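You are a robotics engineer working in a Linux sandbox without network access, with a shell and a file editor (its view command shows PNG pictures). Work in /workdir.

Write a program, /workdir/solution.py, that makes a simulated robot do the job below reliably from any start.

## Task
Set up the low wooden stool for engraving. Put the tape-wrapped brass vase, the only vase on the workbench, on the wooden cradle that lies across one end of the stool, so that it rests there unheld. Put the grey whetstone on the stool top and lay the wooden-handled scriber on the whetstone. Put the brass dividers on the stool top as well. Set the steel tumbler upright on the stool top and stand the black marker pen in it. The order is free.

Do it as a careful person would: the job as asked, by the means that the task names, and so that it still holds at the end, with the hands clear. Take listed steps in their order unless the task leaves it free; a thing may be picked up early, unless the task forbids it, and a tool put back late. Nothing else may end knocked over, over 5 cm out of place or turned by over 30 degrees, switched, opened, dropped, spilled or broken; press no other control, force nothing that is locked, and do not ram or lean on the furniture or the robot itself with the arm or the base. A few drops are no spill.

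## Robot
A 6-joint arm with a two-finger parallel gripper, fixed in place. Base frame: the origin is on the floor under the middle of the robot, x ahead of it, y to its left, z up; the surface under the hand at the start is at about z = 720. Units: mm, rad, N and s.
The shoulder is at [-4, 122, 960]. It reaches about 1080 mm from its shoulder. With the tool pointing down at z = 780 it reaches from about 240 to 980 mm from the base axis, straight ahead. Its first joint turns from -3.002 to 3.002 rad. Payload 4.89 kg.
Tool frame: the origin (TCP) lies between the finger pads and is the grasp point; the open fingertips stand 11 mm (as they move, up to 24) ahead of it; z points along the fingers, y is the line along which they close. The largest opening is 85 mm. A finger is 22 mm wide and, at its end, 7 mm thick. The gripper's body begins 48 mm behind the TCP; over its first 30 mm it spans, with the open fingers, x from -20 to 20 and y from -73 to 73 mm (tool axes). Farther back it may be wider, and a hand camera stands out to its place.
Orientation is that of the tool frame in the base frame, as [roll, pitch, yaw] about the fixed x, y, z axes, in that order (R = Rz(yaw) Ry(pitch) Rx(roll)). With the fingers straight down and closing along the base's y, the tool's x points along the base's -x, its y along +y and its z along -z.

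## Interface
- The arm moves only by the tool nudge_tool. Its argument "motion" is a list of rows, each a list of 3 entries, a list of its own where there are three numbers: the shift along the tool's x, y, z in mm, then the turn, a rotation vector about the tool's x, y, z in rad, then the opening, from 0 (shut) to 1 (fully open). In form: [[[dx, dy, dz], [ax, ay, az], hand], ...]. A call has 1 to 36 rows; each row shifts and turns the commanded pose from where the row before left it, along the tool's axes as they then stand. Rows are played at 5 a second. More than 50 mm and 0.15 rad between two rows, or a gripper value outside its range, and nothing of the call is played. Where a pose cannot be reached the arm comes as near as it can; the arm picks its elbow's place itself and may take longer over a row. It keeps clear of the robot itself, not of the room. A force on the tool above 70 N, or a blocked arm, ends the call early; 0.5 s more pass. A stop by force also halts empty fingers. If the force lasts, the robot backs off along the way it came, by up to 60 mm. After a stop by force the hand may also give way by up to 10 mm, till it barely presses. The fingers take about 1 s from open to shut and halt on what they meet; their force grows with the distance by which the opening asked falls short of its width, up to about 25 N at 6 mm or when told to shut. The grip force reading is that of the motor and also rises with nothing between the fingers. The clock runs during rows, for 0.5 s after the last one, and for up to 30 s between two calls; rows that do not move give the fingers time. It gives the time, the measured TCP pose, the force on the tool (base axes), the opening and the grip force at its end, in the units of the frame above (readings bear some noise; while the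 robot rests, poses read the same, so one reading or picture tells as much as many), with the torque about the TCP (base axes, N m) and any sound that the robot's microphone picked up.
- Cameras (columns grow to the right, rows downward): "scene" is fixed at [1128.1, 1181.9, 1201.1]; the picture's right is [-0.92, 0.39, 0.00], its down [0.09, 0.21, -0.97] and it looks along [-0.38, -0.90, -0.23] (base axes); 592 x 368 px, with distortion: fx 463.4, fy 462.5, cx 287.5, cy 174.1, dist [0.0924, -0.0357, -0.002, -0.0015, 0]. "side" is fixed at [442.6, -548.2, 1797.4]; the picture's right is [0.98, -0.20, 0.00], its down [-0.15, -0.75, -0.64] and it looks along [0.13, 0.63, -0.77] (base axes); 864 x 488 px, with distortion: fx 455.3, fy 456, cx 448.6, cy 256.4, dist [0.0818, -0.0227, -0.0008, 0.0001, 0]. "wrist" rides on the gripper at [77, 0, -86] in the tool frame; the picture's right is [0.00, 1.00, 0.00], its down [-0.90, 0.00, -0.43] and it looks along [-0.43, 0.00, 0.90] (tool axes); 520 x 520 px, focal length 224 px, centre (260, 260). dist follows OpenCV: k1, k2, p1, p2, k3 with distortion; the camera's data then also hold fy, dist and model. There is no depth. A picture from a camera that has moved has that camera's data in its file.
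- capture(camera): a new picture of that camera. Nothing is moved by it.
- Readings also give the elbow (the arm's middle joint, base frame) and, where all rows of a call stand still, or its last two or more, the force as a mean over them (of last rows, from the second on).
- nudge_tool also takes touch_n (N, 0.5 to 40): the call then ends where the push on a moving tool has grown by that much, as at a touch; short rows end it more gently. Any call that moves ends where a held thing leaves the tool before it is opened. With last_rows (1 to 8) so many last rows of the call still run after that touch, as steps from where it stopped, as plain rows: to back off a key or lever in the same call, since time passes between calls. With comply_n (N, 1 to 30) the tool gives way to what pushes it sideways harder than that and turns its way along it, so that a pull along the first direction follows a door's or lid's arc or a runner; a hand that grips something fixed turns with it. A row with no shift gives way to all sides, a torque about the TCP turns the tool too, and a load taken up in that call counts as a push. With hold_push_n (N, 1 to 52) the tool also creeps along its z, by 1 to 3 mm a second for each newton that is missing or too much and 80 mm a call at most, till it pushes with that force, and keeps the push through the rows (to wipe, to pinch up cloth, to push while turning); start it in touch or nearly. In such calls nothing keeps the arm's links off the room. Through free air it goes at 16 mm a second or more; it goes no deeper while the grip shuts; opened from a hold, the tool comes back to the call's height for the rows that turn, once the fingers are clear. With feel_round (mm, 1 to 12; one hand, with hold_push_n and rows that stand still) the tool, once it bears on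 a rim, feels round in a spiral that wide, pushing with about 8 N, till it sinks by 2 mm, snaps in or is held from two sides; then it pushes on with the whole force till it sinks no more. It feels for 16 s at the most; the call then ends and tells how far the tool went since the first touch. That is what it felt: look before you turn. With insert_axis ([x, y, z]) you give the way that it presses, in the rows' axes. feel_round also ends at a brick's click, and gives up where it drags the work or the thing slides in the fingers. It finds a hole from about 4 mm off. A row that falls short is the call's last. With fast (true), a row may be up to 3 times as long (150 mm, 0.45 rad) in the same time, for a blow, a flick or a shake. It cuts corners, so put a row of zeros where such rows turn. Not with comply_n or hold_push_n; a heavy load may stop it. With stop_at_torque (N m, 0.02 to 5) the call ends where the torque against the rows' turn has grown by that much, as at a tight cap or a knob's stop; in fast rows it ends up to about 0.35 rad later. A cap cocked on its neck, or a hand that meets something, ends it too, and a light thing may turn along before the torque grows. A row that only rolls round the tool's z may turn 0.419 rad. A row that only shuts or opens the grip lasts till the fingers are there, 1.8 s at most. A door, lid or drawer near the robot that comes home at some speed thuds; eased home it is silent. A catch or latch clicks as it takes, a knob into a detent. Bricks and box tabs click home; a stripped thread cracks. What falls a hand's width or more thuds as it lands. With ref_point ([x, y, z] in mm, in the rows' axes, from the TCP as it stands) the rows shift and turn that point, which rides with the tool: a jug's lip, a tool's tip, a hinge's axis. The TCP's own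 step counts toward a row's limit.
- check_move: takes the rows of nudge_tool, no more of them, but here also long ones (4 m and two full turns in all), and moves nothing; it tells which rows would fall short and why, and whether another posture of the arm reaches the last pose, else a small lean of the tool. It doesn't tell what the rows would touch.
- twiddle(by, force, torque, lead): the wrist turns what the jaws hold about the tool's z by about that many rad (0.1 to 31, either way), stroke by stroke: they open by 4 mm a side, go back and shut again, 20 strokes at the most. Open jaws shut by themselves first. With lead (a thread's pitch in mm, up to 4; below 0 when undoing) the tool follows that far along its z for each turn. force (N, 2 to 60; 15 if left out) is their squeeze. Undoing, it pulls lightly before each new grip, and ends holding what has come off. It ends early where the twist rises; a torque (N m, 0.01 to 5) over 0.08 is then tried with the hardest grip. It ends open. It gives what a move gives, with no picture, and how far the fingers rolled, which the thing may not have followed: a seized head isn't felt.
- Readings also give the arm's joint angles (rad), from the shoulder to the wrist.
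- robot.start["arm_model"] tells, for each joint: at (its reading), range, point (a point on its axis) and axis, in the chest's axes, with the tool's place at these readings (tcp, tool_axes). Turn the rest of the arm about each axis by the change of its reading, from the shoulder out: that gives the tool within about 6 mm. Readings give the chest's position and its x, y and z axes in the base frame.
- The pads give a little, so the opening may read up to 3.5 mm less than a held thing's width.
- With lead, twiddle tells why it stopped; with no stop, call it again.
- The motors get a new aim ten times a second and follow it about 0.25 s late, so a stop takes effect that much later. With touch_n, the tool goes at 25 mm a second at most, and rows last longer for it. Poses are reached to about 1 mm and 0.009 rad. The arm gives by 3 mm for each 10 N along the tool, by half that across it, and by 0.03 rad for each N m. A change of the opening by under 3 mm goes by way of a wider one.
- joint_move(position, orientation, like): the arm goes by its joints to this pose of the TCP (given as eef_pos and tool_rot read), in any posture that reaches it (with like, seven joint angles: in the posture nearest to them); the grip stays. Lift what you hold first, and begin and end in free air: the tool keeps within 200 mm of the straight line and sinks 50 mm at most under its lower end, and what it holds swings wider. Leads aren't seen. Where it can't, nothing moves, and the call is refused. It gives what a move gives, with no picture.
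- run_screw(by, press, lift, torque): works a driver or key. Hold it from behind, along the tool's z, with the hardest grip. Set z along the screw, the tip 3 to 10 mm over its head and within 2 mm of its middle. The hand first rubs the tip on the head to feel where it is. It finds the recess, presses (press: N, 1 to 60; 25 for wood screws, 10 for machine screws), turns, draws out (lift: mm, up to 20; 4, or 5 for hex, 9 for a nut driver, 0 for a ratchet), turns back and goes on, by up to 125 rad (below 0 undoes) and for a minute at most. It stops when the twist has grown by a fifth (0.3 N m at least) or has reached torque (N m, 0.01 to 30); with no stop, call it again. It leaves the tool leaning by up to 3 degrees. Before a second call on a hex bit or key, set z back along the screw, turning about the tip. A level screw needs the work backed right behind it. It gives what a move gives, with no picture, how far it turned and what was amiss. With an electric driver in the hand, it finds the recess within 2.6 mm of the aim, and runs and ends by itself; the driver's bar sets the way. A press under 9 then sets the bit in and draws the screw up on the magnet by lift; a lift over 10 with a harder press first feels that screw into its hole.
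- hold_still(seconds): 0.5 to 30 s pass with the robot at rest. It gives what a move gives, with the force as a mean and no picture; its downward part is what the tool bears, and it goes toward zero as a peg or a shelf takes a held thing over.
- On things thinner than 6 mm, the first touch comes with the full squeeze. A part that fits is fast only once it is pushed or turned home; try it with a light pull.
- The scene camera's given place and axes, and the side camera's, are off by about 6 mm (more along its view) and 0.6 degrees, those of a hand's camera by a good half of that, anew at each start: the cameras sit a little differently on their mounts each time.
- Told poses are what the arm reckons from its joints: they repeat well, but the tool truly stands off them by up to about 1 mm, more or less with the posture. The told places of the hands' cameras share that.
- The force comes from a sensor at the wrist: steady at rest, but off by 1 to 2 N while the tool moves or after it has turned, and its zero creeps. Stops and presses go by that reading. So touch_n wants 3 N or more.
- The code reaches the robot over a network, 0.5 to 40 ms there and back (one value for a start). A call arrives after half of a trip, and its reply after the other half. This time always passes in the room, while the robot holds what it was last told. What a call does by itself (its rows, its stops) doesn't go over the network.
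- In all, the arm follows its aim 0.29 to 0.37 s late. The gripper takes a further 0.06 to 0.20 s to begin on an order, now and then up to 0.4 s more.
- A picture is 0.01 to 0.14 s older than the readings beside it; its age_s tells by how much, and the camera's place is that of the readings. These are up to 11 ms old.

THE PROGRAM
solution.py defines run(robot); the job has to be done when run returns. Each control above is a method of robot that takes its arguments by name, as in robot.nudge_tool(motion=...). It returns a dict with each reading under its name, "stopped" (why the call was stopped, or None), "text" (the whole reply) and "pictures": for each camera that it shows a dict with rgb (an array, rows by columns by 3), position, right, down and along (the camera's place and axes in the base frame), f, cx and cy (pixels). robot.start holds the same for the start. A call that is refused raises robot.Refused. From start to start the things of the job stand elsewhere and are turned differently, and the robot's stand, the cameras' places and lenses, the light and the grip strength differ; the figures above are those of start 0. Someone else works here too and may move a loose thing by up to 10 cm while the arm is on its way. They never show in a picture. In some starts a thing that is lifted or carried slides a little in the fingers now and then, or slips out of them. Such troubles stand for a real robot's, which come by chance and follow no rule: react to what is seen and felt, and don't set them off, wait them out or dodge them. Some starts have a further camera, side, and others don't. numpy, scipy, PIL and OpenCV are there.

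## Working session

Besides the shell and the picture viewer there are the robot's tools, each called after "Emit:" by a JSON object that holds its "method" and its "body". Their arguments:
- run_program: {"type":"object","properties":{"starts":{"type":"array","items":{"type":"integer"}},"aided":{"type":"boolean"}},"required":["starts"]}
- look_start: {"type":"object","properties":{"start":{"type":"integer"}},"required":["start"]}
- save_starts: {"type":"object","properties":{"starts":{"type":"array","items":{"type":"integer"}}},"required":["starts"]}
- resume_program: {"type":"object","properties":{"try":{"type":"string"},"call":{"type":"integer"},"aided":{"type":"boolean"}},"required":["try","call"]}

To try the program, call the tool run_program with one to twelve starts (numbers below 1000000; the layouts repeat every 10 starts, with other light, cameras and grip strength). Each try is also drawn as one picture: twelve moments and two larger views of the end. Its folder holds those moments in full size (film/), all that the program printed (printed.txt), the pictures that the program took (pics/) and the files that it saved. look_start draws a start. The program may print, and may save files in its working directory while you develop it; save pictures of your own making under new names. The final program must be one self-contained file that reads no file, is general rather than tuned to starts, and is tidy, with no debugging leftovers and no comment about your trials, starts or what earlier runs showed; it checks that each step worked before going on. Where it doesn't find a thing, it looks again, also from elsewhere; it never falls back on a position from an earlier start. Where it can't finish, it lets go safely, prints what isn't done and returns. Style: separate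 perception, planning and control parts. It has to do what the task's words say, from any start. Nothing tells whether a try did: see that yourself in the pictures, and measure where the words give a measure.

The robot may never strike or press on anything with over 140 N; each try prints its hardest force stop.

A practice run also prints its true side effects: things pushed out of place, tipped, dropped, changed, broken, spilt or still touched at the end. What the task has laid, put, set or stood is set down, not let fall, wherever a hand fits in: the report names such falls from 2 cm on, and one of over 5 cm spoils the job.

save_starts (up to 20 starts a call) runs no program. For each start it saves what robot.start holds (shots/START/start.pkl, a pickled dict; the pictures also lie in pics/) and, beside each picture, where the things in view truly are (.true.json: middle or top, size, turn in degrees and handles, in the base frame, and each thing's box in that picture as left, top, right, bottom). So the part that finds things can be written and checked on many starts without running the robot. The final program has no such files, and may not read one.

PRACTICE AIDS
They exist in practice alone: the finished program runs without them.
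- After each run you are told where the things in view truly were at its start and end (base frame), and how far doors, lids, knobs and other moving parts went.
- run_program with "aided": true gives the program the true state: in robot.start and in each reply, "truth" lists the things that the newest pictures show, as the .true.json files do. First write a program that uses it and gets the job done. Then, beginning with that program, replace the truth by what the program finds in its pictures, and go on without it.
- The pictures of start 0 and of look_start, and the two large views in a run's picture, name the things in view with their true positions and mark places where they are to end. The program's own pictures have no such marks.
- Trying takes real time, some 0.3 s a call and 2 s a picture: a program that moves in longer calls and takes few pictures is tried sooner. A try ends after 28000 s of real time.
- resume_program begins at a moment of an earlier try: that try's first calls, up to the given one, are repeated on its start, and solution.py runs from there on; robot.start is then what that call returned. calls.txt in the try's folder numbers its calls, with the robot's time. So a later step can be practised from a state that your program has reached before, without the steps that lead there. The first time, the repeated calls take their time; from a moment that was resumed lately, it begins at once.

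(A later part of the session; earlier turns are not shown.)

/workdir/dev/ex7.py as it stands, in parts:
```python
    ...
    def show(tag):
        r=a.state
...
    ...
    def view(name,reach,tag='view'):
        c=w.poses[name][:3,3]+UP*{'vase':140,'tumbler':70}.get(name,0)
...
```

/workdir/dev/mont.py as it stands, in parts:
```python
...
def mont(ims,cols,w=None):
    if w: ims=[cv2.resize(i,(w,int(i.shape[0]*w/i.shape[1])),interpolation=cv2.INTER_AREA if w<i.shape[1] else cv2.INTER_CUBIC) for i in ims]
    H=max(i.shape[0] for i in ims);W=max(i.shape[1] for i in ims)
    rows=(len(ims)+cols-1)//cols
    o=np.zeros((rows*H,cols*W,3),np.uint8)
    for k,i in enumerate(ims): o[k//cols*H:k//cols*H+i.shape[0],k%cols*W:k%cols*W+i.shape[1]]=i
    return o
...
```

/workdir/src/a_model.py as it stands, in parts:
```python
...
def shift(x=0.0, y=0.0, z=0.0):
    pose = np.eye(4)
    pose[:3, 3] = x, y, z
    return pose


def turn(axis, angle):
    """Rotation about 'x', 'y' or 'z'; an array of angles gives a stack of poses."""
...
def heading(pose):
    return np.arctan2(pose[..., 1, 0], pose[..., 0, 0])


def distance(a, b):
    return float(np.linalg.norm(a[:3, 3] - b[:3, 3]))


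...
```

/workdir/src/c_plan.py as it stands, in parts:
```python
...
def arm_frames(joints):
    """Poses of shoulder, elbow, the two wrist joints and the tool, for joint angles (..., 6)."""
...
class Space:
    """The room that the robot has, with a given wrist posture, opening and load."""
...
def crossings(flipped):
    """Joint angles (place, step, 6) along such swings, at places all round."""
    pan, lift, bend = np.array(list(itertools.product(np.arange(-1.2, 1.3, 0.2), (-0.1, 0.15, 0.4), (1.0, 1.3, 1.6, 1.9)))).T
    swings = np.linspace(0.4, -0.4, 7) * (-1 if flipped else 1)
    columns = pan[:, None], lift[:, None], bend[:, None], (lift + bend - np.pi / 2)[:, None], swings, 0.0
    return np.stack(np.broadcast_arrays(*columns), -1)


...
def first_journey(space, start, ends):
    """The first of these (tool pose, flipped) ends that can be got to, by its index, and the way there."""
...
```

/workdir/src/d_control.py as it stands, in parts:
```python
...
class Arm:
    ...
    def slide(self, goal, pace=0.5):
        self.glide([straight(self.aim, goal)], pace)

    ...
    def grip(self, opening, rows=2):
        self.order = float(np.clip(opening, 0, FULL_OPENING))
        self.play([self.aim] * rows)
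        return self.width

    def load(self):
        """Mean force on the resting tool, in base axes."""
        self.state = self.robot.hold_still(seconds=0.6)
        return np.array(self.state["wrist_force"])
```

```bash
cd /workdir; cat src/c_task.py src/d_control.py
```

```text
@dataclass
class Grasp:
    """A way to take a thing. `tool` and `ready` (where the last approach begins) are in the thing's frame."""
    tool: np.ndarray
    ready: np.ndarray
    opening: float          # before the fingers shut
    width: float            # once they have shut
    release: float          # to let go
    cost: float
    grounded: bool = False  # the fingertips feel for the support first

    def hold(self, name):
        return Hold(name, inverse(self.tool), upright=name in ("vase", "tumbler"))


SPINS = np.radians(np.arange(-180, 180, 10))


def from_the_side(height, dip, depth, camera_up=True):
    """The tool at a round thing's axis, pointing along x and down by dip degrees, with the axis that deep in the hand."""
    return shift(z=height) @ turn("y", np.radians(dip - 90)) @ turn("z", np.pi * camera_up) @ FINGERS_DOWN @ shift(z=depth)


def vase_grasps():
    """By the stem, level and deep in the hand so that the belly rests on the fingers; failing that, aslant."""
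    kinds = [(from_the_side(72, 0, 23), 33, 0), (from_the_side(75, 20, 0, False), 28, 60),
             (from_the_side(71, 27, -5, False), 28, 70), (from_the_side(274, 35, -4, False), 33, 140)]
    for (hand, width, cost), spin in itertools.product(kinds, SPINS):
        yield Grasp(turn("z", spin) @ hand, turn("z", spin) @ shift(-95, 0, 20) @ hand, 66, width, 66, cost)


def tumbler_grasps():
    """Round the narrow lower part, so that it seats in the fingers; failing that, by the rim with one finger inside."""
    for (height, dip, depth), spin in itertools.product(((42, 15, 2), (44, 22, -3)), SPINS):
        hand = from_the_side(height, dip, depth)
        yield Grasp(turn("z", spin) @ hand, turn("z", spin) @ shift(-85, 0, 25) @ hand, FULL_OPENING, 70, FULL_OPENING, dip - 15)
    for spin, lean, flip in itertools.product(SPINS[::2], (0, 15, -15, 30, -30), (0, np.pi)):
        tool = (turn("z", spin) @ shift(0, 38.6, 96 + abs(lean) / 6) @ turn("x", -0.08) @ turn("y", np.radians(lean))
                @ turn("z", flip) @ FINGERS_DOWN @ shift(z=-12))
        yield Grasp(tool, shift(z=75) @ tool, 30, 7, 24, 80 + 0.3 * abs(lean))


def lying_grasps(name):
    """From above, across a thing that lies along its x. The pen is taken aslant, by its cap, to be stood up."""
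    places, leans, opening, width = {"whetstone": ((0, -12, 12), (0, 15, -15, 28, -28), 82, 52),
                                     "scriber": ((-14, -24), (0, 15, -15, 28, -28), 38, 12),
                                     "dividers": ((-22, -8, -36), (0, 15, -15, 28, -28), 50, 18),
                                     "pen": ((36, 28), (45, 38, 52), 42, 17)}[name]
    grounded = name != "whetstone"
    for place, lean, flip, squeezed in itertools.product(places, leans, (0, np.pi), (False, True)):
        tip = 1 - REST_HEIGHT[name] + 11 * abs(np.sin(np.radians(lean))) + (0 if grounded else 4)
        tool = (shift(place, 0, tip) @ turn("y", np.radians(lean)) @ turn("z", flip) @ FINGERS_DOWN
                @ shift(z=-fingertip_reach(width)))
        cost = 0.4 * abs(lean - leans[0]) + 0.6 * abs(place - places[0]) + 12 * squeezed
        yield Grasp(tool, shift(z=60) @ tool, width + 15 if squeezed else opening, width, width + 15, cost, grounded)


def grasps(name):
    return list(vase_grasps() if name == "vase" else tumbler_grasps() if name == "tumbler" else lying_grasps(name))


SUPPORT = {"vase": "cradle", "whetstone": "stool", "scriber": "whetstone", "dividers": "stool", "tumbler": "stool",
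           "pen": "tumbler"}
LAYOUT = {"whetstone": (-135, 50), "dividers": (-80, -72), "tumbler": (-12, 14)}  # on the stool top, where it is free


def free_spots(world, name, count=5):
    """The best free places on the stool top, as (pose, cost)."""
    turns = (0,) if name == "tumbler" else (0, 0.35, -0.35, np.pi / 2)
    options = np.array(list(itertools.product(range(-120, 121, 15), range(-120, 121, 15), turns)))
    local = turn("z", options[:, 2])
    local[:, :3, 3] = np.c_[options[:, :2] + LAYOUT[name], np.full(len(local), REST_HEIGHT[name])]
    hull = SHAPES[name].hull()
    from_edge = (STOOL_HALF - np.abs(apply(local, hull)[..., :2])).min((1, 2))
    poses = world.poses["stool"] @ local
    others = [(SHAPES[n], p) for n, p in world.poses.items() if n not in (name, "stool")]
    gap = gap_to(others, carried(poses, np.c_[hull, np.zeros(len(hull))]))
    cost = 0.15 * np.hypot(*options[:, :2].T) + 12 * np.abs(options[:, 2]) + 2 * np.maximum(0, 30 - gap)
    return [(poses[k], cost[k]) for k in np.argsort(cost) if from_edge[k] >= 20 and gap[k] >= 10][:count]


def goals(world, name):
    """Poses in which a thing may be set down, with their costs."""
    base = world.poses[SUPPORT[name]]
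    if name == "vase":
        options = [(base @ turn("z", spin), 0) for spin in SPINS]
    elif name == "tumbler":
        options = [(pose @ turn("z", spin), cost) for pose, cost in free_spots(world, name, 3) for spin in SPINS[::2]]
    elif name == "pen":
        options = [(base @ turn("z", spin) @ shift(foot, 0, TUMBLER_FLOOR + 2) @ turn("y", -np.pi / 2 + np.radians(lean))
                    @ shift(PEN_HALF), 0.5 * lean) for spin in SPINS[::2] for foot, lean in ((-5, 9), (-12, 14), (-17, 19))]
    else:
        on_top = base @ shift(z=REST_HEIGHT["whetstone"] + REST_HEIGHT[name])
        spots = [(on_top, 0)] if name == "scriber" else free_spots(world, name)
        options = [(pose @ turn("z", flip), cost) for pose, cost in spots for flip in (0, np.pi)]
    poses, costs = zip(*options)
    return np.array(poses), np.array(costs, float)


def rate(*checks):
    """Cost of each candidate from its (space, tool poses, clearance needed) checks; infinite where one fails."""
    joints = solve_joints(checks[0][1], checks[0][0].flipped)[0]
    joints[:, 4] = np.abs(joints[:, 4])
    slack = np.minimum(joints - JOINT_LOW, JOINT_HIGH - joints)
    cost = 40 * np.maximum(0, 0.35 - slack).sum(-1) + 1.5 * np.abs(joints[:, 5])
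    for space, tools, needed in checks:
        alive = np.flatnonzero(np.isfinite(cost))
        spare = space.room(tools[alive]) - needed
        cost[alive] += np.where(spare < 0, np.inf, 0.7 * np.maximum(0, 15 - spare))
    return cost


HOVER = {"pen": 135.0}  # how far over its goal a thing arrives, if not by the usual height
USUAL_HOVER = 45.0
LIFT = 45.0


@dataclass
class Place:
    """A way to set a thing down: the tool at the goal, above it, and withdrawn afterwards."""
    cost: float
    flipped: bool
    there: np.ndarray
    above: np.ndarray
    away: np.ndarray


def plan_places(world, joints, hold, grasp):
    """Ways to set the held thing down, coming from these joint angles, best first."""
    poses, preference = goals(world, hold.name)
    there = poses @ inverse(hold.pose)
    above = shift(z=HOVER.get(hold.name, USUAL_HOVER)) @ there
    sideways = grasp.width > 25 and hold.upright
    away = there @ inverse(grasp.tool) @ grasp.ready if sideways else shift(z=80) @ there
    places = []
    for flipped in (False, True)[:1 + sideways]:
        cost = preference + travel(joints, solve_joints(there, flipped)[0]) + rate(
            (Space(world, flipped, grasp.release, hold, (SUPPORT[hold.name], "stool")), there, 3),
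            (Space(world, flipped, grasp.width, hold), above, 8),
            (Space(world, flipped, grasp.release, touching=(hold.name,)), away, 8))
        places += [Place(cost[k], flipped, there[k], above[k], away[k]) for k in np.flatnonzero(np.isfinite(cost))]
    return sorted(places, key=lambda place: place.cost)


def plan_grasp(world, start, start_flipped, name):
    """The best grasp, and the wrist posture for it, that can be got to and lets the thing be carried to a goal."""
    pose, options = world.poses[name], grasps(name)
    under = [n for n in ("stool", "whetstone") if n != name and n in world.poses and rests_on(world, pose, n)]
    rest = replace(world, poses={n: p for n, p in world.poses.items() if n != name})
    takes = []
    for flipped, opening in itertools.product((False, True)[:1 + (name in ("vase", "tumbler"))], {g.opening for g in options}):
        group = [grasp for grasp in options if grasp.opening == opening]
        tools, ready = pose @ np.array([(grasp.tool, grasp.ready) for grasp in group]).swapaxes(0, 1)
        cost = rate((Space(world, flipped, opening, touching=(name, *under)), tools, 2),
                    (Space(world, flipped, opening), ready, 6), (Space(rest, flipped, opening), shift(z=70) @ tools, 6))
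        takes += [(cost[k] + group[k].cost, group[k], flipped) for k in np.flatnonzero(np.isfinite(cost))]
    takes.sort(key=lambda take: take[0])
    for detours, batch in itertools.product((0, 100), range(0, min(len(takes), 48), 8)):
        plans = [(cost + place.cost, grasp, flipped, place) for cost, grasp, flipped in takes[batch:batch + 8]
                 for place in plan_places(world, solve_joints(pose @ grasp.tool, flipped)[0], grasp.hold(name), grasp)[:1]]
        for _, grasp, flipped, place in sorted(plans, key=lambda plan: plan[0])[:2 if detours else 8]:
            laden, empty = Space(world, flipped, grasp.width, grasp.hold(name)), Space(world, start_flipped, grasp.opening)
            if (journey(laden, shift(z=LIFT) @ pose @ grasp.tool, place.above, place.flipped, detours) is not None
                    and journey(empty, start, pose @ grasp.ready, flipped) is not None):
                return grasp, flipped
    raise Setback(f"no way to take the {name}")


def rests_on(world, pose, name):
    """Whether the pose is over the top of that box-shaped thing."""
    local, top = apply(inverse(world.poses[name]), pose[None, :3, 3])[0], SHAPES[name].high
    return bool((np.abs(local[:2]) < top[:2]).all() and -4 < local[2] - top[2] < 70)


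def survey_poses():
    """Tool poses that show the reachable bench from well above: a near ring and, on the way back, a far one."""
    def ring(radius, height, lean, azimuths):
        return [shift(*SHOULDER[:2], height) @ turn("z", np.radians(azimuth)) @ shift(radius)
                @ turn("y", -np.radians(lean)) @ FINGERS_DOWN for azimuth in azimuths]
    return ring(540, 1150, -10, (88, 62)) + ring(420, 1150, 0, (35, 5, -25, -55)) + ring(720, 1220, 10, (-35, -10, 15, 40, 65))


CAMERA_ON_TOOL = shift(77, 0, -86) @ turn("y", -0.443) @ turn("z", np.pi / 2)


def plan_views(space, joints, target, reach, without=()):
    """(Tool pose, flipped) pairs that show a point from about that far off with nothing in between, best first."""
    options = np.array(list(itertools.product(SPINS[::2], np.radians((0, 15, 30, 45)), (1.0, 1.25))))
    cameras = shift(*target) @ turn("z", options[:, 0]) @ turn("y", -options[:, 1]) @ FINGERS_DOWN @ turn("z", np.pi / 2)
    cameras[:, :3, 3] -= reach * options[:, 2:] * cameras[:, :3, 2]
    tools = cameras @ turn("x", -0.25) @ inverse(CAMERA_ON_TOOL)
    sightlines = np.linspace(target + 25 * UP, cameras[:, :3, 3], 16, axis=1)
    hidden = gap_to(space.solids(without), np.concatenate([sightlines, np.full((len(tools), 16, 1), 12)], -1)) < 0
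    preference = 14 * options[:, 1] + 30 * (options[:, 2] - 1) + 100 * hidden
    views = []
    for flipped in (False, True):
        cost = preference + rate((replace(space, flipped=flipped), tools, 20)) + travel(joints, solve_joints(tools, flipped)[0])
        views += [(cost[k] + 25 * flipped, tools[k], flipped) for k in np.flatnonzero(np.isfinite(cost))]
    return [view[1:] for view in sorted(views, key=lambda view: view[0])]


# ======================================================================================
# Control
# ======================================================================================

class Arm:
    """Plays planned ways on the robot and keeps its latest readings."""
    MAX_ROWS = 36

    def __init__(self, robot):
        self.robot, self.state = robot, robot.start
        self.order = min(FULL_OPENING, self.state["width"])
        self.aim = self.tool  # the commanded pose, from which rows count; a push can hold the tool off it

    @property
    def tool(self):
        pose = shift(*self.state["eef_pos"])
        pose[:3, :3] = Rotation.from_euler("xyz", self.state["tool_rot"]).as_matrix()
        return pose

    @property
    def width(self):
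        return self.state["width"]

    @property
    def joints(self):
        return np.delete(self.state["joint angles"], 2)

    @property
    def flipped(self):
        return bool(self.joints[4] < 0)

    def play(self, poses, **options):
        """One call through these poses; returns why it was stopped, if it was."""
        steps = inverse(np.array([self.aim, *poses[:-1]])) @ np.array(poses)
        turns = Rotation.from_matrix(steps[:, :3, :3]).as_rotvec()
        rows = [[step[:3, 3].tolist(), by.tolist(), self.order / FULL_OPENING] for step, by in zip(steps, turns)]
        try:
            self.state = self.robot.nudge_tool(motion=rows, **options)
        except self.robot.Refused as refusal:
            raise Setback(f"a move was refused: {refusal}") from refusal
        if not np.allclose(steps, np.eye(4)):
            self.aim = self.tool
        return self.state["stopped"]

    def paced(self, leg, pace):
        """The leg as calls of rows that speed up and slow down gently; pace is 1 for the top speed."""
        rotations = Rotation.from_matrix(leg[:, :3, :3])
        effort = np.max([np.linalg.norm(np.diff(leg[:, :3, 3], axis=0), axis=1) / 46,
                         (rotations[:-1].inv() * rotations[1:]).magnitude() / 0.135,
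                         np.abs(wrap(np.diff(solve_joints(leg, self.flipped)[0], axis=0))).max(1) / 0.18], 0)
        way = np.r_[0, np.cumsum(effort / pace + 1e-6)]
        bounds = np.linspace(0, way[-1], 2 + int(way[-1] / (self.MAX_ROWS - 4)))
        for begin, end in zip(bounds, bounds[1:]):
            count = int(np.ceil(end - begin)) + 2
            speed = np.minimum(1, np.minimum(np.arange(1, count + 1), np.arange(count, 0, -1)) / 3)
            marks = np.minimum(begin + (end - begin) * np.cumsum(speed) / speed.sum(), way[-1])
            poses = np.tile(np.eye(4), (count, 1, 1))
            poses[:, :3, :3] = Slerp(way, rotations)(marks).as_matrix()
            poses[:, :3, 3] = np.transpose([np.interp(marks, way, leg[:, k, 3]) for k in range(3)])
            yield list(poses)

    def follow(self, way, pace=1.0):
        for by_joints, legs in itertools.groupby(way, key=lambda leg: isinstance(leg, Crossing)):
            if by_joints:
                self.cross(next(legs))
            else:
                self.glide(legs, pace)

    def cross(self, crossing):
        goal = arm_frames(crossing.joints)[-1]
        try:
            self.state = self.robot.joint_move(position=goal[:3, 3].tolist(), like=np.insert(crossing.joints, 2, 0).tolist(),
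                                               orientation=Rotation.from_matrix(goal[:3, :3]).as_euler("xyz").tolist())
        except self.robot.Refused as refusal:
            raise Setback(f"a move was refused: {refusal}") from refusal
        self.aim = self.tool
        if self.state["stopped"] or np.abs(self.joints - crossing.joints).max() > 0.15:
            raise Setback("the wrist did not reach its other posture")

    def glide(self, legs, pace):
        calls = [[]]
        for poses in itertools.chain.from_iterable(self.paced(leg, pace) for leg in legs):
            if len(calls[-1]) + len(poses) > self.MAX_ROWS:
                calls.append([])
            calls[-1] += poses
        for poses in filter(None, calls):
            stopped = self.play(poses)
            if stopped:
                raise Setback(f"a move was stopped: {stopped}")
            if distance(self.tool, poses[-1]) > 8:
                raise Setback("a move fell short")

    def slide(self, goal, pace=0.5):
        self.glide([straight(self.aim, goal)], pace)

    def feel(self, goal, force=4.0, step=4.0):
        """Creep straight towards the goal; True if something was touched on the way."""
        count = int(np.clip(np.ceil(distance(self.aim, goal) / step), 1, self.MAX_ROWS))
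        return bool(self.play(straight(self.aim, goal, count + 1)[1:], touch_n=force))

    def grip(self, opening, rows=2):
        self.order = float(np.clip(opening, 0, FULL_OPENING))
        self.play([self.aim] * rows)
        return self.width

    def load(self):
        """Mean force on the resting tool, in base axes."""
        self.state = self.robot.hold_still(seconds=0.6)
        return np.array(self.state["wrist_force"])
```

```bash
cd /workdir; cat dev/ex7.py; cat dev/cal0.py; cat dev/feas.py | head -60
```

```text
np.set_printoptions(precision=1,suppress=True,linewidth=220)
import pickle,time
def truth_poses(things):
    P={}
    for t in things:
        n=t['name'];c=t.get('centre',t.get('top'));y=np.radians(t.get('yaw',0))
        if 'brass vase' in n: P['vase']=shift(c[0],c[1],c[2]-136.5)
        elif 'tumbler' in n: P['tumbler']=shift(c[0],c[1],c[2]-61)
        elif 'stool top' in n: P['stool']=shift(*c)@turn('z',y-np.pi/2)@shift(66)
        elif 'vase cradle' in n: P['cradle']=shift(*c)@turn('z',y-np.pi/2)@shift(-21,-2,19)
        elif 'whetstone' in n: P['whetstone']=shift(*c)@turn('z',y+np.pi/2)
        elif 'scriber' in n: P['scriber']=shift(*c)@turn('z',y)@shift(-2,0,1)
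        elif 'brass dividers' in n: P['dividers']=shift(*c)@turn('z',y)
        elif 'marker pen' in n: P['pen']=shift(*c)@turn('z',y+np.pi/2)@shift(5.5)
    return P
FULL=0
KEY={'vase':'brass vase','pen':'marker pen','dividers':'brass div'}
def run(robot):
    a=Arm(robot);w=World();w.poses=truth_poses(robot.start['truth'])
    LOG=[dict(p,cam=c,tag='start',tool=a.tool,truth=robot.start['truth'],width=a.width) for c,p in robot.start['pictures'].items()]
    cross=a.cross
    def cr(c):
        t=a.state['t'];cross(c);print('  cross',round(a.state['t']-t,1),a.joints-c.joints,a.width)
    a.cross=cr
    def show(tag):
        r=a.state
        print(' ',tag,r['t'],r['eef_pos'],'F',r['wrist_force'],'w',r['width'],r['grip_force'],(r['stopped'] or '')[:60])
    def look(name,tag,cam='wrist',hold=None):
        r=robot.capture(camera=cam)
        LOG.append(dict(r['pictures'][cam],cam=cam,tag=f'{name} {tag}',tool=a.tool,truth=r['truth'],width=a.width))
        P=truth_poses(r['truth'])
        for n,p in P.items():
            if n in w.poses and (n!=name or tag in('view','hover','ready')) and distance(p,w.poses[n])>5 and tag!='after': print('   MOVED',n,w.poses[n][:3,3],p[:3,3],'tool',a.tool[:3,3])
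        tilt=0
        for t in r['truth']:
            if KEY.get(name,name) in t['name'] and name!='stool':
                tilt=t.get('tilt')
                if hold or tag=='after': print('     ',name,tag,t.get('centre'),t.get('yaw'),t.get('tilt'),'in hand',apply(inverse(a.tool),np.array([t['centre']]))[0] if hold else '')
        w.poses.update(P);return tilt
    def go(goals,hold=None,pace=1):
        k,legs=first_journey(Space(w,a.flipped,a.width,hold),a.aim,goals);a.follow(legs,pace);return k
    def view(name,reach,tag='view'):
        c=w.poses[name][:3,3]+UP*{'vase':140,'tumbler':70}.get(name,0)
        go(plan_views(Space(w,a.flipped,a.width),a.joints,c,reach,(name,'tumbler' if name=='pen' else '')));return look(name,tag)
    for k,p in enumerate(survey_poses()*FULL): go([(p,False)]);look('survey',k)
    if FULL: view('stool',400);view('cradle',300)
    def move(name):
        a.grip(85)
        tilt=view(name,330 if name=='vase' else 240) if FULL else 0
        if name in('vase','tumbler') and tilt>20 or name=='pen' and not rests_on(w,w.poses['tumbler'],'stool'): print('LYING');return True
        for _ in range(3):
            V=w.poses[name];t0=time.time();g,fl=plan_grasp(w,a.aim,a.flipped,name);a.order=g.opening;print(' grasp',name,g.cost,g.tool[:3,2],solve_joints(V@g.tool,fl)[0],round(time.time()-t0,1))
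            go([(V@g.ready,fl)]);look(name,'ready')
            if distance(V,w.poses[name])<4:break
        P=V@g.tool
        if g.grounded:
            a.slide(shift(z=14)@P);a.feel(shift(z=-12)@P,4,2);show('touch');print('   planned',P[:3,3])
            a.slide(a.tool@shift(z=fingertip_reach(g.opening)-fingertip_reach(g.width))@inverse(a.tool)@shift(z=1)@a.tool)
        elif a.feel(P,4,5): show('BUMP')
        a.grip(0,3);show('shut');hold=Hold(name,inverse(a.tool)@V,name in('vase','tumbler'));look(name,'shut',hold=hold)
        a.slide(shift(z=50)@a.aim,.3);show('up');look(name,'up',hold=hold)
        pl=plan_places(w,a.joints,hold,g);p=pl[go([(p.above,p.flipped) for p in pl],hold,.6)];there,away=p.there,p.away;show('over');look(name,'over',hold=hold)
        a.slide(shift(z=35 if name=='pen' else 20)@there,.3);a.feel(shift(z=-8)@there,3,2);show('touch');print('   planned',there[:3,3]);look(name,'down',hold=hold)
        a.grip(g.release,3);show('open');a.slide(away@inverse(there)@a.aim);look(name,'after')
        a.order=85
        if FULL: view(name,330 if name=='vase' else 240,'after')
    for name in (SUPPORT if FULL else ('vase','tumbler')):
        print('-----',name)
        for attempt in range(1+FULL):
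            try:
                move(name);break
            except Setback as e:
                print('SETBACK',e,a.state['text'][-60:]);show('at');a.grip(85);a.load();look(name,'after','side' if 'side' in robot.start['pictures'] else 'scene')
                for k,p in enumerate(survey_poses()[1:-1]*FULL):
                    try: go([(p,False)]);look(name,f'resurvey')
                    except Setback as e: print(e)
    pickle.dump(LOG,open('log.pkl','wb'))
import sys,pickle,time;sys.path.insert(0,'dev')
from base0 import *
from scipy.optimize import least_squares
def cam(d,x=np.zeros(6)):
    R=np.array([d['right'],d['down'],d['along']],float).T
    u,_,vt=np.linalg.svd(R);R=u@vt
    return np.array(d['position'])+R@x[:3],R@Rot.from_rotvec(x[3:]*1e-3).as_matrix()
def calib(L,c0=259.5):
    sift=cv2.SIFT_create(1200,contrastThreshold=0.02);F=[]
    for d in L:
        g=cv2.cvtColor(d['rgb'],cv2.COLOR_RGB2GRAY);m=np.zeros_like(g);m[:300]=255
        k,de=sift.detectAndCompute(g,m);F.append((np.array([p.pt for p in k])-0.25,de))
    I=[];J=[];A=[];Bv=[]
    for i in range(len(L)):
        for j in range(i):
            ms=cv2.BFMatcher().knnMatch(F[i][1],F[j][1],k=2)
            ms=[m for m,n in ms if m.distance<0.7*n.distance]
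            for m in ms:
                I.append(i);J.append(j);A.append(F[i][0][m.queryIdx]);Bv.append(F[j][0][m.trainIdx])
    I,J=np.array(I),np.array(J);f=L[0]['f']
    A=np.c_[(np.array(A)-c0)/f,np.ones(len(I))];Bv=np.c_[(np.array(Bv)-c0)/f,np.ones(len(I))]
    def res(x):
        C=[cam(d,x) for d in L];P=np.array([c[0] for c in C]);R=np.array([c[1] for c in C])
        a=np.einsum('nij,nj->ni',R[I],A);b=np.einsum('nij,nj->ni',R[J],Bv);t=P[J]-P[I]
        na=np.einsum('nji,nj->ni',R[I],np.cross(b,t));nb=np.einsum('nji,nj->ni',R[J],np.cross(t,a))
        return f*(np.cross(t,a)*b).sum(1)/np.sqrt((na[:,:2]**2).sum(1)+(nb[:,:2]**2).sum(1))
    ok=abs(res(np.zeros(6)))<8
    s=least_squares(lambda x:np.r_[res(x)[ok],x[:3]/4,x[3:]/7],np.zeros(6),loss='cauchy',f_scale=0.5)
    r=res(s.x)[ok]
    print(len(I),ok.sum(),s.x,np.median(abs(res(np.zeros(6))[ok])),np.median(abs(r)),np.sqrt(np.diag(np.linalg.inv(s.jac.T@s.jac)))*0.4)
    return s.x
def proj(d,x,P):
    p,R=cam(d,x);c=(P-p)@R
    return c[...,:2]/c[...,2:]*d['f']+259.5
def ortho(d,x,o,u,v,nu,nv,res):
    g=np.asarray(o)+(np.arange(nu)-(nu-1)/2)[None,:,None]*res*np.asarray(u)+(np.arange(nv)-(nv-1)/2)[:,None,None]*res*np.asarray(v)
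    m=proj(d,x,g).astype(np.float32)
    im=cv2.remap(d['rgb'][...,::-1],m[...,0],m[...,1],cv2.INTER_CUBIC).copy()
    for k in range(-400,401,10):
        a=int(round((nu-1)/2+k/res));b=int(round((nv-1)/2+k/res));l=12 if k%50==0 else 5
        cv2.line(im,(a,0),(a,l),(0,255,0));cv2.line(im,(0,b),(l,b),(0,255,0))
        if k%50==0: cv2.putText(im,str(k),(a-8,24),0,.35,(0,255,0));cv2.putText(im,str(k),(14,b+4),0,.35,(0,255,0))
        for k2 in range(-400,401,10):
            cv2.circle(im,(a,int(round((nv-1)/2+k2/res))),1 if k%50==0 and k2%50==0 else 0,(255,255,0),-1)
    return im
if __name__=='__main__':
    L=pickle.load(open('runs/002_start0/log.pkl','rb'))
    t=time.time();x=calib(L);print(time.time()-t);calib(L[::2]);calib(L[1::2]);calib(L,260)
    D={d['tag']:d for d in L}
    def ax(deg): a=np.radians(deg);return [np.cos(a),np.sin(a),0],[np.sin(a),-np.cos(a),0]
    from mont import mont
    ims=[ortho(D['pen2'],x,[419,423,728],*ax(90),800,240,.3),ortho(D['scriber'],x,[853,212,981],*ax(-170),800,240,.3),ortho(D['stone'],x,[401,104,726],*ax(-16),800,240,.3),ortho(D['stone'],x,[404,274,745],*ax(59+90),800,240,.3)]
    a=mont(ims,2)
    b=mont([ortho(D['stool'],x,[830,146,975],*ax(0),800,500,.7),ortho(D['cradle'],x,[999,157,1013],*ax(90),800,500,.4)],2)
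    cv2.imwrite('tmp/a.png',np.vstack([a,b]))
    np.save('tmp/x0.npy',x)
import sys,glob,json,time
src=open('src/a_model.py').read()+open('src/c_plan.py').read()
exec(src)
np.set_printoptions(precision=2,suppress=True,linewidth=220)
def truth_world(things):
    w=World()
    for t in things:
        n=t['name'];c=t.get('centre',t.get('top'));y=np.radians(t['yaw'])
        if 'brass vase' in n: w.poses['vase']=shift(c[0],c[1],c[2]-136.5)
        elif 'tumbler' in n: w.poses['tumbler']=shift(c[0],c[1],c[2]-61)
        elif 'stool top' in n: w.poses['stool']=shift(*c)@turn('z',y-np.pi/2)@shift(66)
        elif 'vase cradle' in n: w.poses['cradle']=shift(*c)@turn('z',y-np.pi/2)@shift(-21,-2,19)
        elif 'whetstone' in n: w.poses['whetstone']=shift(*c)@turn('z',y+np.pi/2)
    return w
def load(s):
    T={}
    for f in glob.glob(f'shots/{s}/pics/*.true.json'):
        for t in json.load(open(f))['things']: T[t['name']]=t
    return list(T.values())
if __name__=='__main__':
  q=np.array([0.483,-0.15,1.407,1.257,1.571,0.483]);T=arm_frames(q)[-1];print(T,solve_joints(T))
  yaws=np.radians(np.arange(-180,180,15))
  for s in (0,1,2,3,4,15,6,7,8,9):
    w=truth_world(load(s));print('==',s,w.poses['vase'][:2,3])
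    for h,th,ahead in ((72,22,10),(72,15,10),(272,35,8),(272,25,8)):
        G=turn('z',yaws)@shift(z=h)@turn('y',-np.radians(90-th))@FINGERS_DOWN@shift(z=-ahead)
        sp=Space(w,60,touching=('vase',))
        P=w.poses['vase']@G
        pre=w.poses['vase']@turn('z',yaws)@shift(-90,0,h+(20 if h<100 else 40))@turn('y',-np.radians(90-th))@FINGERS_DOWN@shift(z=-ahead)
        r=np.minimum(np.minimum(sp.room(P),sp.room(pre)),sp.room(shift(z=60)@P))
        print(h,th,'pick ',' '.join('%3d'%v if v>-9 else '  .' for v in r))
        w2=World(poses=dict(w.poses));w2.poses['vase']=shift(*w.poses['cradle'][:3,3]);sp=Space(w2,60,touching=('vase',))
        P=w2.poses['vase']@G;w3=World(poses=dict(w.poses));r=np.minimum(sp.room(P),Space(w3,60,touching=('vase',)).room(shift(z=30)@P))
        print(h,th,'place',' '.join('%3d'%v if v>-9 else '  .' for v in r))
```

View /workdir/start0/pics/000_side.png

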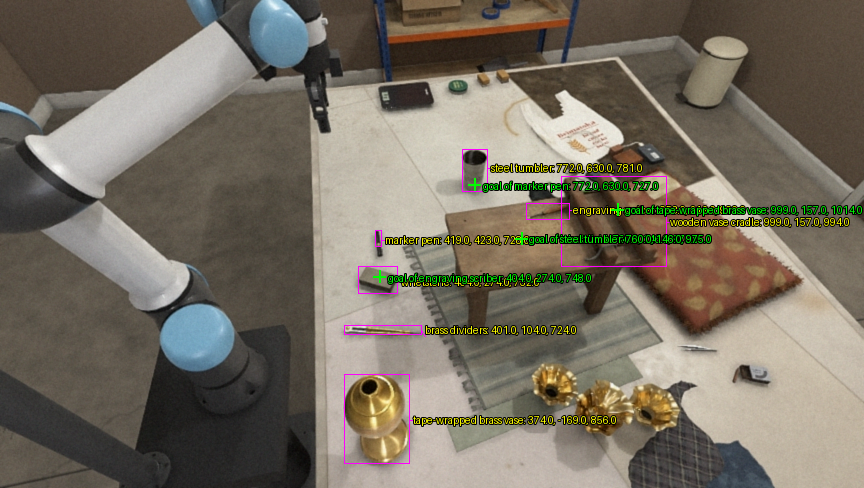

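```bash
cd /workdir; cat dev/mont.py; cat dev/base0.py | head -30; python3 - <<'E'
import pickle,sys
sys.path.insert(0,'dev')
import cv2,numpy as np
L=pickle.load(open('runs/012_start7/log.pkl','rb'))
print(len(L),[ (i,d['cam'],d['tag']) for i,d in enumerate(L)])
print(L[3].keys()); 
for t in L[0]['truth']: print(t)
from mont import mont
ims=[d['rgb'][...,::-1].copy() for d in L if d['tag'].startswith('survey')]
cv2.imwrite('tmp/a.png',mont([i[:420] for i in ims]+[ims[0][:420]*0],4))
E
```

```text
import cv2,numpy as np,sys
def mont(ims,cols,w=None):
    if w: ims=[cv2.resize(i,(w,int(i.shape[0]*w/i.shape[1])),interpolation=cv2.INTER_AREA if w<i.shape[1] else cv2.INTER_CUBIC) for i in ims]
    H=max(i.shape[0] for i in ims);W=max(i.shape[1] for i in ims)
    rows=(len(ims)+cols-1)//cols
    o=np.zeros((rows*H,cols*W,3),np.uint8)
    for k,i in enumerate(ims): o[k//cols*H:k//cols*H+i.shape[0],k%cols*W:k%cols*W+i.shape[1]]=i
    return o
if __name__=='__main__':
    out,cols,w=sys.argv[1],int(sys.argv[2]),int(sys.argv[3])
    ims=[]
    for f in sys.argv[4:]:
        i=cv2.imread(f); cv2.putText(i,'/'.join(f.split('/')[-3:]).replace('pics/',''),(4,14),0,0.45,(0,255,255),1); ims.append(i)
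    cv2.imwrite(out,mont(ims,cols,w or None))
import numpy as np, time, pickle, json
import cv2
from scipy.spatial.transform import Rotation as Rot
np.set_printoptions(precision=3,suppress=True,linewidth=200)
def unit(v):
    v=np.asarray(v,float); return v/np.linalg.norm(v)
def rx(a): c,s=np.cos(a),np.sin(a); return np.array([[1,0,0],[0,c,-s],[0,s,c]])
def ry(a): c,s=np.cos(a),np.sin(a); return np.array([[c,0,s],[0,1,0],[-s,0,c]])
def rz(a): c,s=np.cos(a),np.sin(a); return np.array([[c,-s,0],[s,c,0],[0,0,1]])
def wrap(a): return (a+np.pi)%(2*np.pi)-np.pi
B=np.array([60.,0,960]);L1,L2,D4,D5,D6=425.,392.,134.,100.,242.
T0=np.array([[-1.,0,0],[0,0,1],[0,1,0]])
def fk(q):
    q1,q2,q4,q5,q6,q7=q
    A=rz(q1);ph=q2+q4-q5
    w=np.array([L1*np.sin(q2)+L2*np.sin(q2+q4),D4,L1*np.cos(q2)+L2*np.cos(q2+q4)])
    c=w+D5*ry(ph)[:,0]
    R=A@ry(ph)@rx(-q6)@T0@rz(q7)
    return B+A@c+D6*R[:,2],R
def ik(p,R,flip=1):
    c=p-D6*R[:,2]-B;r=np.hypot(c[0],c[1])
    if r<D4+5: return None
    q1=wrap(np.arctan2(c[1],c[0])-np.arcsin(D4/r));A=rz(q1)
    c=A.T@c;z=A.T@R[:,2]
    q6=flip*np.arccos(np.clip(z[1],-1,1));ph=np.arctan2(-z[0]*flip,-z[2]*flip)
    w=c-D5*ry(ph)[:,0];d=np.hypot(w[0],w[2])
    k=(d*d-L1*L1-L2*L2)/(2*L1*L2)
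    if abs(k)>1: return None
    q4=np.arccos(k);q2=np.arctan2(w[0],w[2])-np.arctan2(L2*np.sin(q4),L1+L2*np.cos(q4))
    q5=wrap(q2+q4-ph-1.8)+1.8
128 [(0, 'scene', 'start'), (1, 'wrist', 'start'), (2, 'side', 'start'), (3, 'wrist', 'survey 0'), (4, 'wrist', 'survey 1'), (5, 'wrist', 'survey 2'), (6, 'wrist', 'survey 3'), (7, 'wrist', 'survey 4'), (8, 'wrist', 'survey 5'), (9, 'wrist', 'survey 6'), (10, 'wrist', 'survey 7'), (11, 'wrist', 'survey 8'), (12, 'wrist', 'survey 9'), (13, 'wrist', 'survey 10'), (14, 'wrist', 'stool view'), (15, 'wrist', 'cradle view'), (16, 'wrist', 'vase view'), (17, 'wrist', 'vase ready'), (18, 'wrist', 'vase shut'), (19, 'wrist', 'vase up'), (20, 'side', 'vase after'), (21, 'wrist', 'vase resurvey'), (22, 'wrist', 'vase resurvey'), (23, 'wrist', 'vase resurvey'), (24, 'wrist', 'vase resurvey'), (25, 'wrist', 'vase resurvey'), (26, 'wrist', 'vase resurvey'), (27, 'wrist', 'vase resurvey'), (28, 'wrist', 'vase resurvey'), (29, 'wrist', 'vase resurvey'), (30, 'side', 'vase after'), (31, 'wrist', 'vase resurvey'), (32, 'wrist', 'vase resurvey'), (33, 'wrist', 'vase resurvey'), (34, 'wrist', 'vase resurvey'), (35, 'wrist', 'vase resurvey'), (36, 'wrist', 'vase resurvey'), (37, 'wrist', 'vase resurvey'), (38, 'wrist', 'vase resurvey'), (39, 'wrist', 'vase resurvey'), (40, 'wrist', 'whetstone view'), (41, 'wrist', 'whetstone ready'), (42, 'wrist', 'whetstone shut'), (43, 'side', 'whetstone after'), (44, 'wrist', 'whetstone resurvey'), (45, 'wrist', 'whetstone resurvey'), (46, 'wrist', 'whetstone resurvey'), (47, 'wrist', 'whetstone resurvey'), (48, 'wrist', 'whetstone resurvey'), (49, 'wrist', 'whetstone resurvey'), (50, 'wrist', 'whetstone resurvey'), (51, 'wrist', 'whetstone resurvey'), (52, 'wrist', 'whetstone resurvey'), (53, 'wrist', 'whetstone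 view'), (54, 'wrist', 'whetstone ready'), (55, 'wrist', 'whetstone shut'), (56, 'wrist', 'whetstone up'), (57, 'wrist', 'whetstone over'), (58, 'wrist', 'whetstone down'), (59, 'wrist', 'whetstone after'), (60, 'wrist', 'whetstone after'), (61, 'wrist', 'scriber view'), (62, 'wrist', 'scriber ready'), (63, 'wrist', 'scriber shut'), (64, 'wrist', 'scriber up'), (65, 'side', 'scriber after'), (66, 'wrist', 'scriber resurvey'), (67, 'wrist', 'scriber resurvey'), (68, 'wrist', 'scriber resurvey'), (69, 'wrist', 'scriber resurvey'), (70, 'wrist', 'scriber resurvey'), (71, 'wrist', 'scriber resurvey'), (72, 'wrist', 'scriber resurvey'), (73, 'wrist', 'scriber resurvey'), (74, 'wrist', 'scriber resurvey'), (75, 'wrist', 'scriber view'), (76, 'wrist', 'scriber ready'), (77, 'wrist', 'scriber shut'), (78, 'wrist', 'scriber up'), (79, 'wrist', 'scriber over'), (80, 'wrist', 'scriber down'), (81, 'wrist', 'scriber after'), (82, 'wrist', 'scriber after'), (83, 'wrist', 'dividers view'), (84, 'wrist', 'dividers ready'), (85, 'wrist', 'dividers shut'), (86, 'wrist', 'dividers up'), (87, 'wrist', 'dividers over'), (88, 'wrist', 'dividers down'), (89, 'wrist', 'dividers after'), (90, 'wrist', 'dividers after'), (91, 'wrist', 'tumbler view'), (92, 'wrist', 'tumbler ready'), (93, 'wrist', 'tumbler shut'), (94, 'wrist', 'tumbler up'), (95, 'side', 'tumbler after'), (96, 'wrist', 'tumbler resurvey'), (97, 'wrist', 'tumbler resurvey'), (98, 'wrist', 'tumbler resurvey'), (99, 'wrist', 'tumbler resurvey'), (100, 'wrist', 'tumbler resurvey'), (101, 'wrist', 'tumbler resurvey'), (102, 'wrist', 'tumbler resurvey'), (103, 'wrist', 'tumbler resurvey'), (104, 'wrist', 'tumbler resurvey'), (105, 'wrist', 'tumbler view'), (106, 'wrist', 'pen view'), (107, 'wrist', 'pen ready'), (108, 'wrist', 'pen shut'),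 (109, 'wrist', 'pen up'), (110, 'side', 'pen after'), (111, 'wrist', 'pen resurvey'), (112, 'wrist', 'pen resurvey'), (113, 'wrist', 'pen resurvey'), (114, 'wrist', 'pen resurvey'), (115, 'wrist', 'pen resurvey'), (116, 'wrist', 'pen resurvey'), (117, 'wrist', 'pen resurvey'), (118, 'wrist', 'pen resurvey'), (119, 'wrist', 'pen resurvey'), (120, 'wrist', 'pen view'), (121, 'wrist', 'pen ready'), (122, 'wrist', 'pen shut'), (123, 'wrist', 'pen up'), (124, 'wrist', 'pen over'), (125, 'wrist', 'pen down'), (126, 'wrist', 'pen after'), (127, 'wrist', 'pen after')]
dict_keys(['position', 'right', 'down', 'along', 'f', 'cx', 'cy', 'age_s', 'rgb', 'cam', 'tag', 'tool', 'truth', 'width'])
{'name': 'tape-wrapped brass vase', 'centre': [315.0, 84.0, 856.0], 'size': [119.0, 119.0, 273.0], 'yaw': 90.0, 'tilt': 0, 'foot_top_z': [720.0, 993.0]}
{'name': 'wooden vase cradle', 'centre': [949.0, 207.0, 994.0], 'size': [275.0, 169.0, 38.0], 'yaw': 90.0, 'tilt': 0, 'foot_top_z': [975.0, 1013.0]}
{'name': 'whetstone', 'centre': [337.0, 325.0, 732.0], 'size': [52.0, 98.0, 25.0], 'yaw': 65.0, 'tilt': 0, 'foot_top_z': [720.0, 745.0]}
{'name': 'stool top', 'top': [710.0, 196.0, 975.0], 'size': [210.0, 280.0], 'yaw': 90.0}
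{'name': 'engraving scriber', 'centre': [803.0, 262.0, 980.0], 'size': [124.0, 13.0, 13.0], 'yaw': -170.0, 'tilt': 2, 'foot_top_z': [972.0, 988.0]}
{'name': 'brass dividers', 'centre': [289.0, 210.0, 724.0], 'size': [217.0, 23.0, 8.0], 'yaw': -171.0, 'tilt': 0, 'foot_top_z': [720.0, 728.0]}
{'name': 'steel tumbler', 'centre': [615.0, 662.0, 781.0], 'size': [83.0, 81.0, 122.0], 'yaw': -149.0, 'tilt': 0, 'foot_top_z': [720.0, 842.0]}
{'name': 'marker pen', 'centre': [369.0, 473.0, 728.0], 'size': [15.0, 15.0, 94.0], 'yaw': -180.0, 'tilt': 89, 'foot_top_z': [717.0, 738.0]}
```

View /workdir/tmp/a.png

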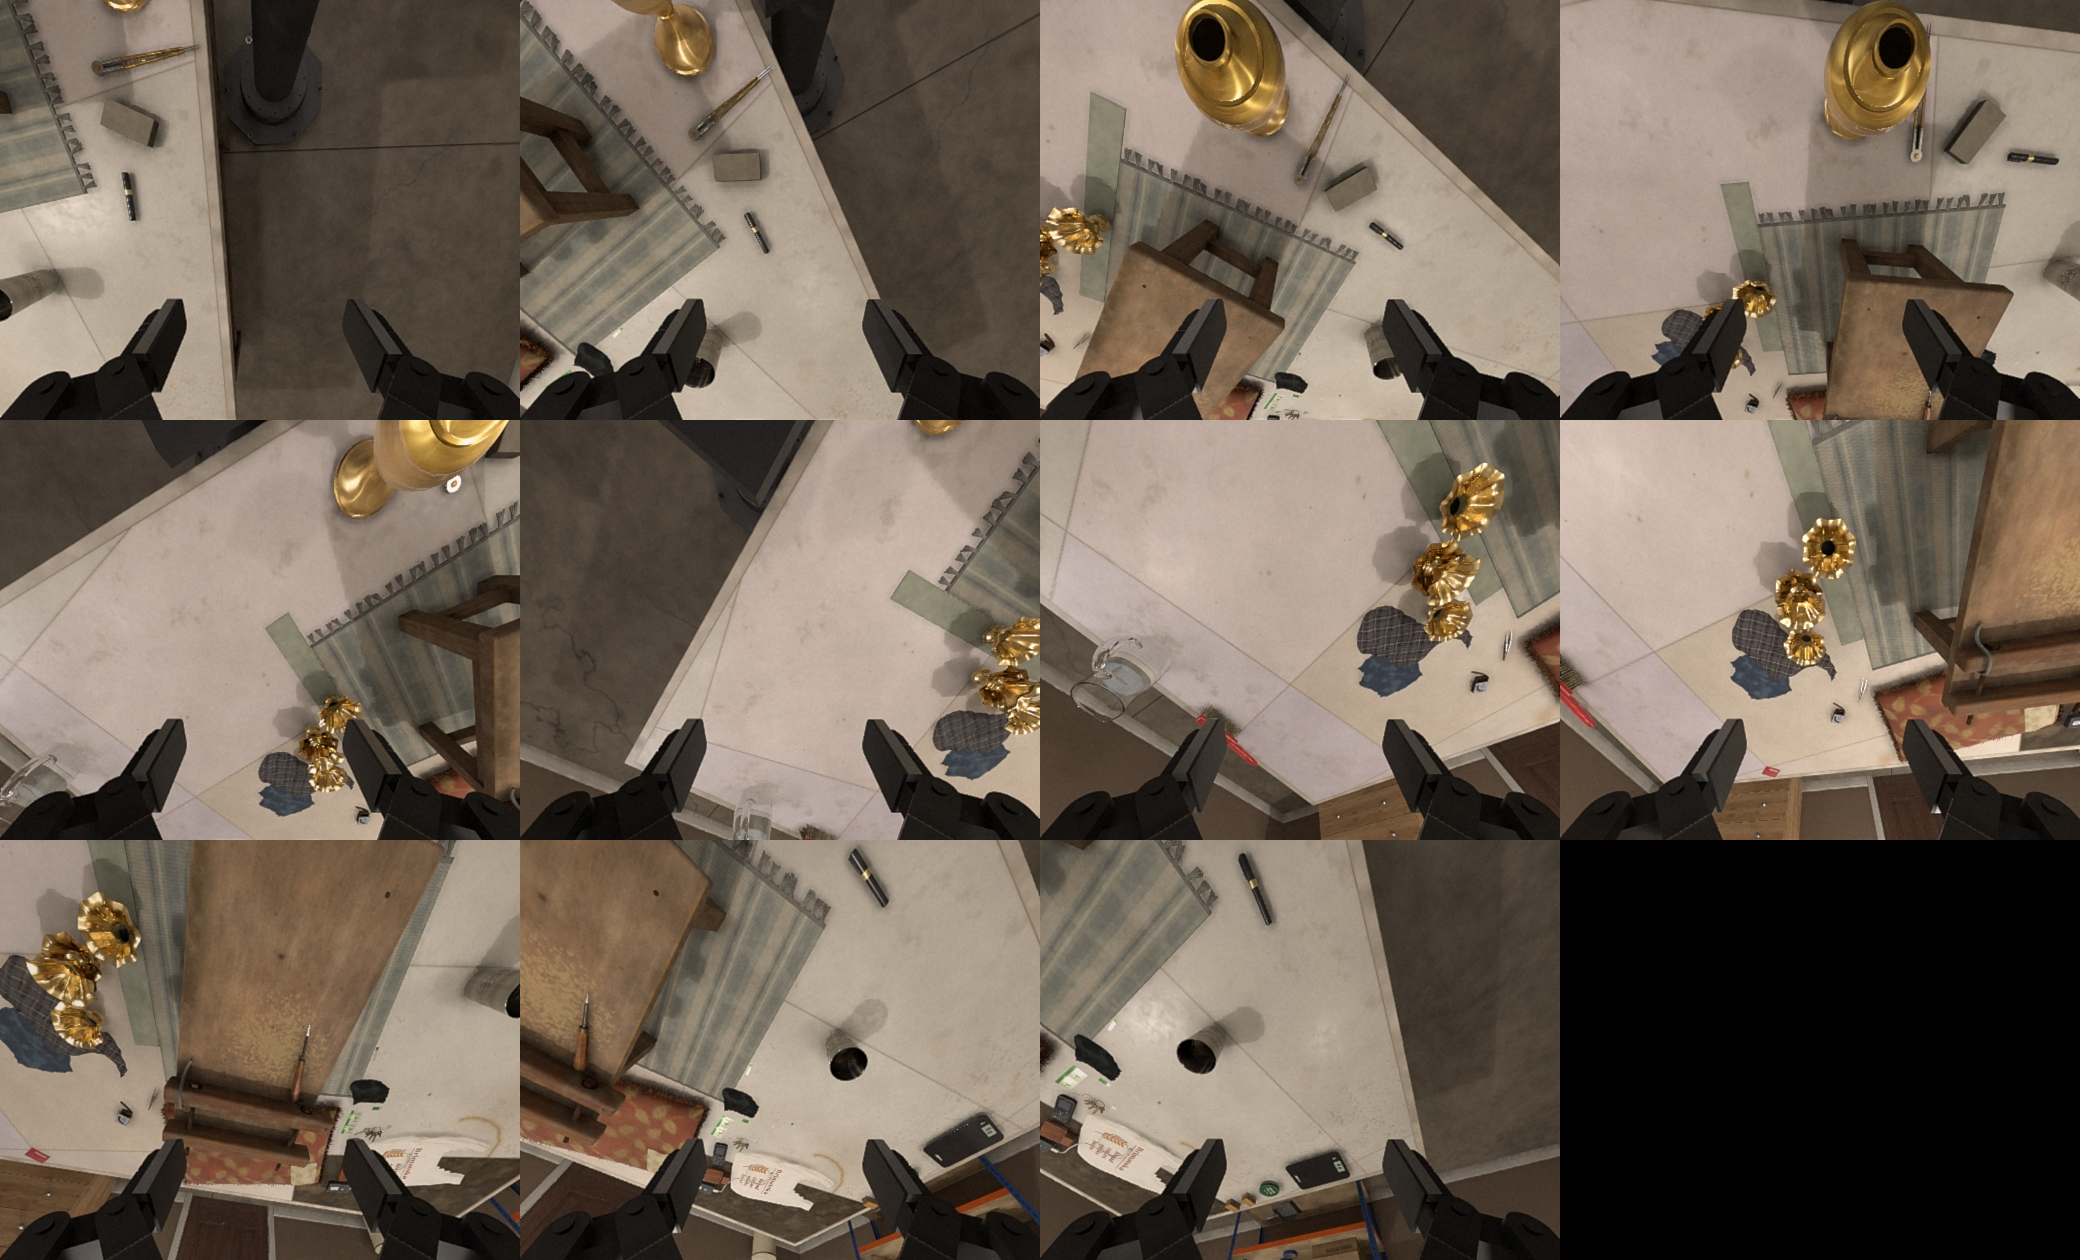

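```bash
cd /workdir; python3 - <<'E'
import re
s=open('dev/ex7.py').read()
s=s.replace("FULL=0","FULL=1")
s=s.replace("k,legs=first_journey(Space(w,a.flipped,a.width,hold),a.aim,goals)","k,legs=first_journey(Space(w,a.flipped,a.width if hold else a.order,hold),a.aim,goals)")
s=s.replace("a.slide(shift(z=35 if name=='pen' else 20)@there,.3)","a.slide(shift(z=40 if name in('pen','vase','tumbler') else 20)@there,.3)")
# quieter prints
s=s.replace("    def show(tag):\n        r=a.state\n","    def show(tag):\n        r=a.state\n")
s=s.replace("    pickle.dump(LOG,open('log.pkl','wb'))","""    a.grip(85)
    try: view('stool',400,'final');view('tumbler',200,'final')
    except Setback as e: print(e)
    pickle.dump(LOG,open('log.pkl','wb'))""")
s=s.replace("import pickle,time\n","import pickle,time,builtins\nOUT=open('out.txt','w')\ndef print(*a):\n    builtins.print(*a,file=OUT,flush=True)\n    if any(k in str(a[0]) for k in ('SETBACK','MOVED','BUMP','LYING')): builtins.print(*a)\n")
open('dev/ex7.py','w').write(s)
s=open('src/c_task.py').read()
s=s.replace('HOVER = {"pen": 135.0}','HOVER = {"pen": 135.0, "vase": 60.0, "tumbler": 55.0}')
open('src/c_task.py','w').write(s)
s=open('src/d_control.py').read()
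s=s.replace("""        goal = arm_frames(crossing.joints)[-1]
        try:
            self.state = self.robot.joint_move(position=goal[:3, 3].tolist(), like=np.insert(crossing.joints, 2, 0).tolist(),
                                               orientation=Rotation.from_matrix(goal[:3, :3]).as_euler("xyz").tolist())
""","""        goal = arm_frames(crossing.joints)[-1]
        try:
            self.state = self.robot.joint_move(position=goal[:3, 3].tolist(), orientation=roll_pitch_yaw(goal),
                                               like=np.insert(crossing.joints, 2, 0).tolist())
""")
open('src/d_control.py','w').write(s)
s=open('src/a_model.py').read()
s=s.replace('''def distance(a, b):''','''def roll_pitch_yaw(pose):
    yaw = heading(pose)
    rest = turn("z", -yaw) @ pose
    return [float(np.arctan2(-rest[1, 2], rest[1, 1])), float(np.arctan2(-rest[2, 0], rest[0, 0])), float(yaw)]


def distance(a, b):''',1)
open('src/a_model.py','w').write(s)
E
cat src/a_model.py src/c_plan.py src/c_task.py src/d_control.py dev/ex7.py > solution.py
python3 - <<'E'
exec(open('/workdir/src/a_model.py').read()+open('/workdir/src/c_plan.py').read())
for J in crossings(False)[::37,-1]:
    T=arm_frames(J)[-1];r=roll_pitch_yaw(T);print(np.round(r,3),abs(Rotation.from_euler('xyz',r).as_matrix()-T[:3,:3]).max())
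E
```

```text
[ 1.252 -1.571  1.86 ] 2.220446049250313e-16
[ 1.849 -1.571  1.864] 1.1102230246251565e-16
[ 1.691 -1.571  2.621] 2.220446049250313e-16
[ 3.069 -1.571  1.843] 3.608224830031759e-16
[ 1.385 -1.571 -2.155] 2.220446049250313e-16
```

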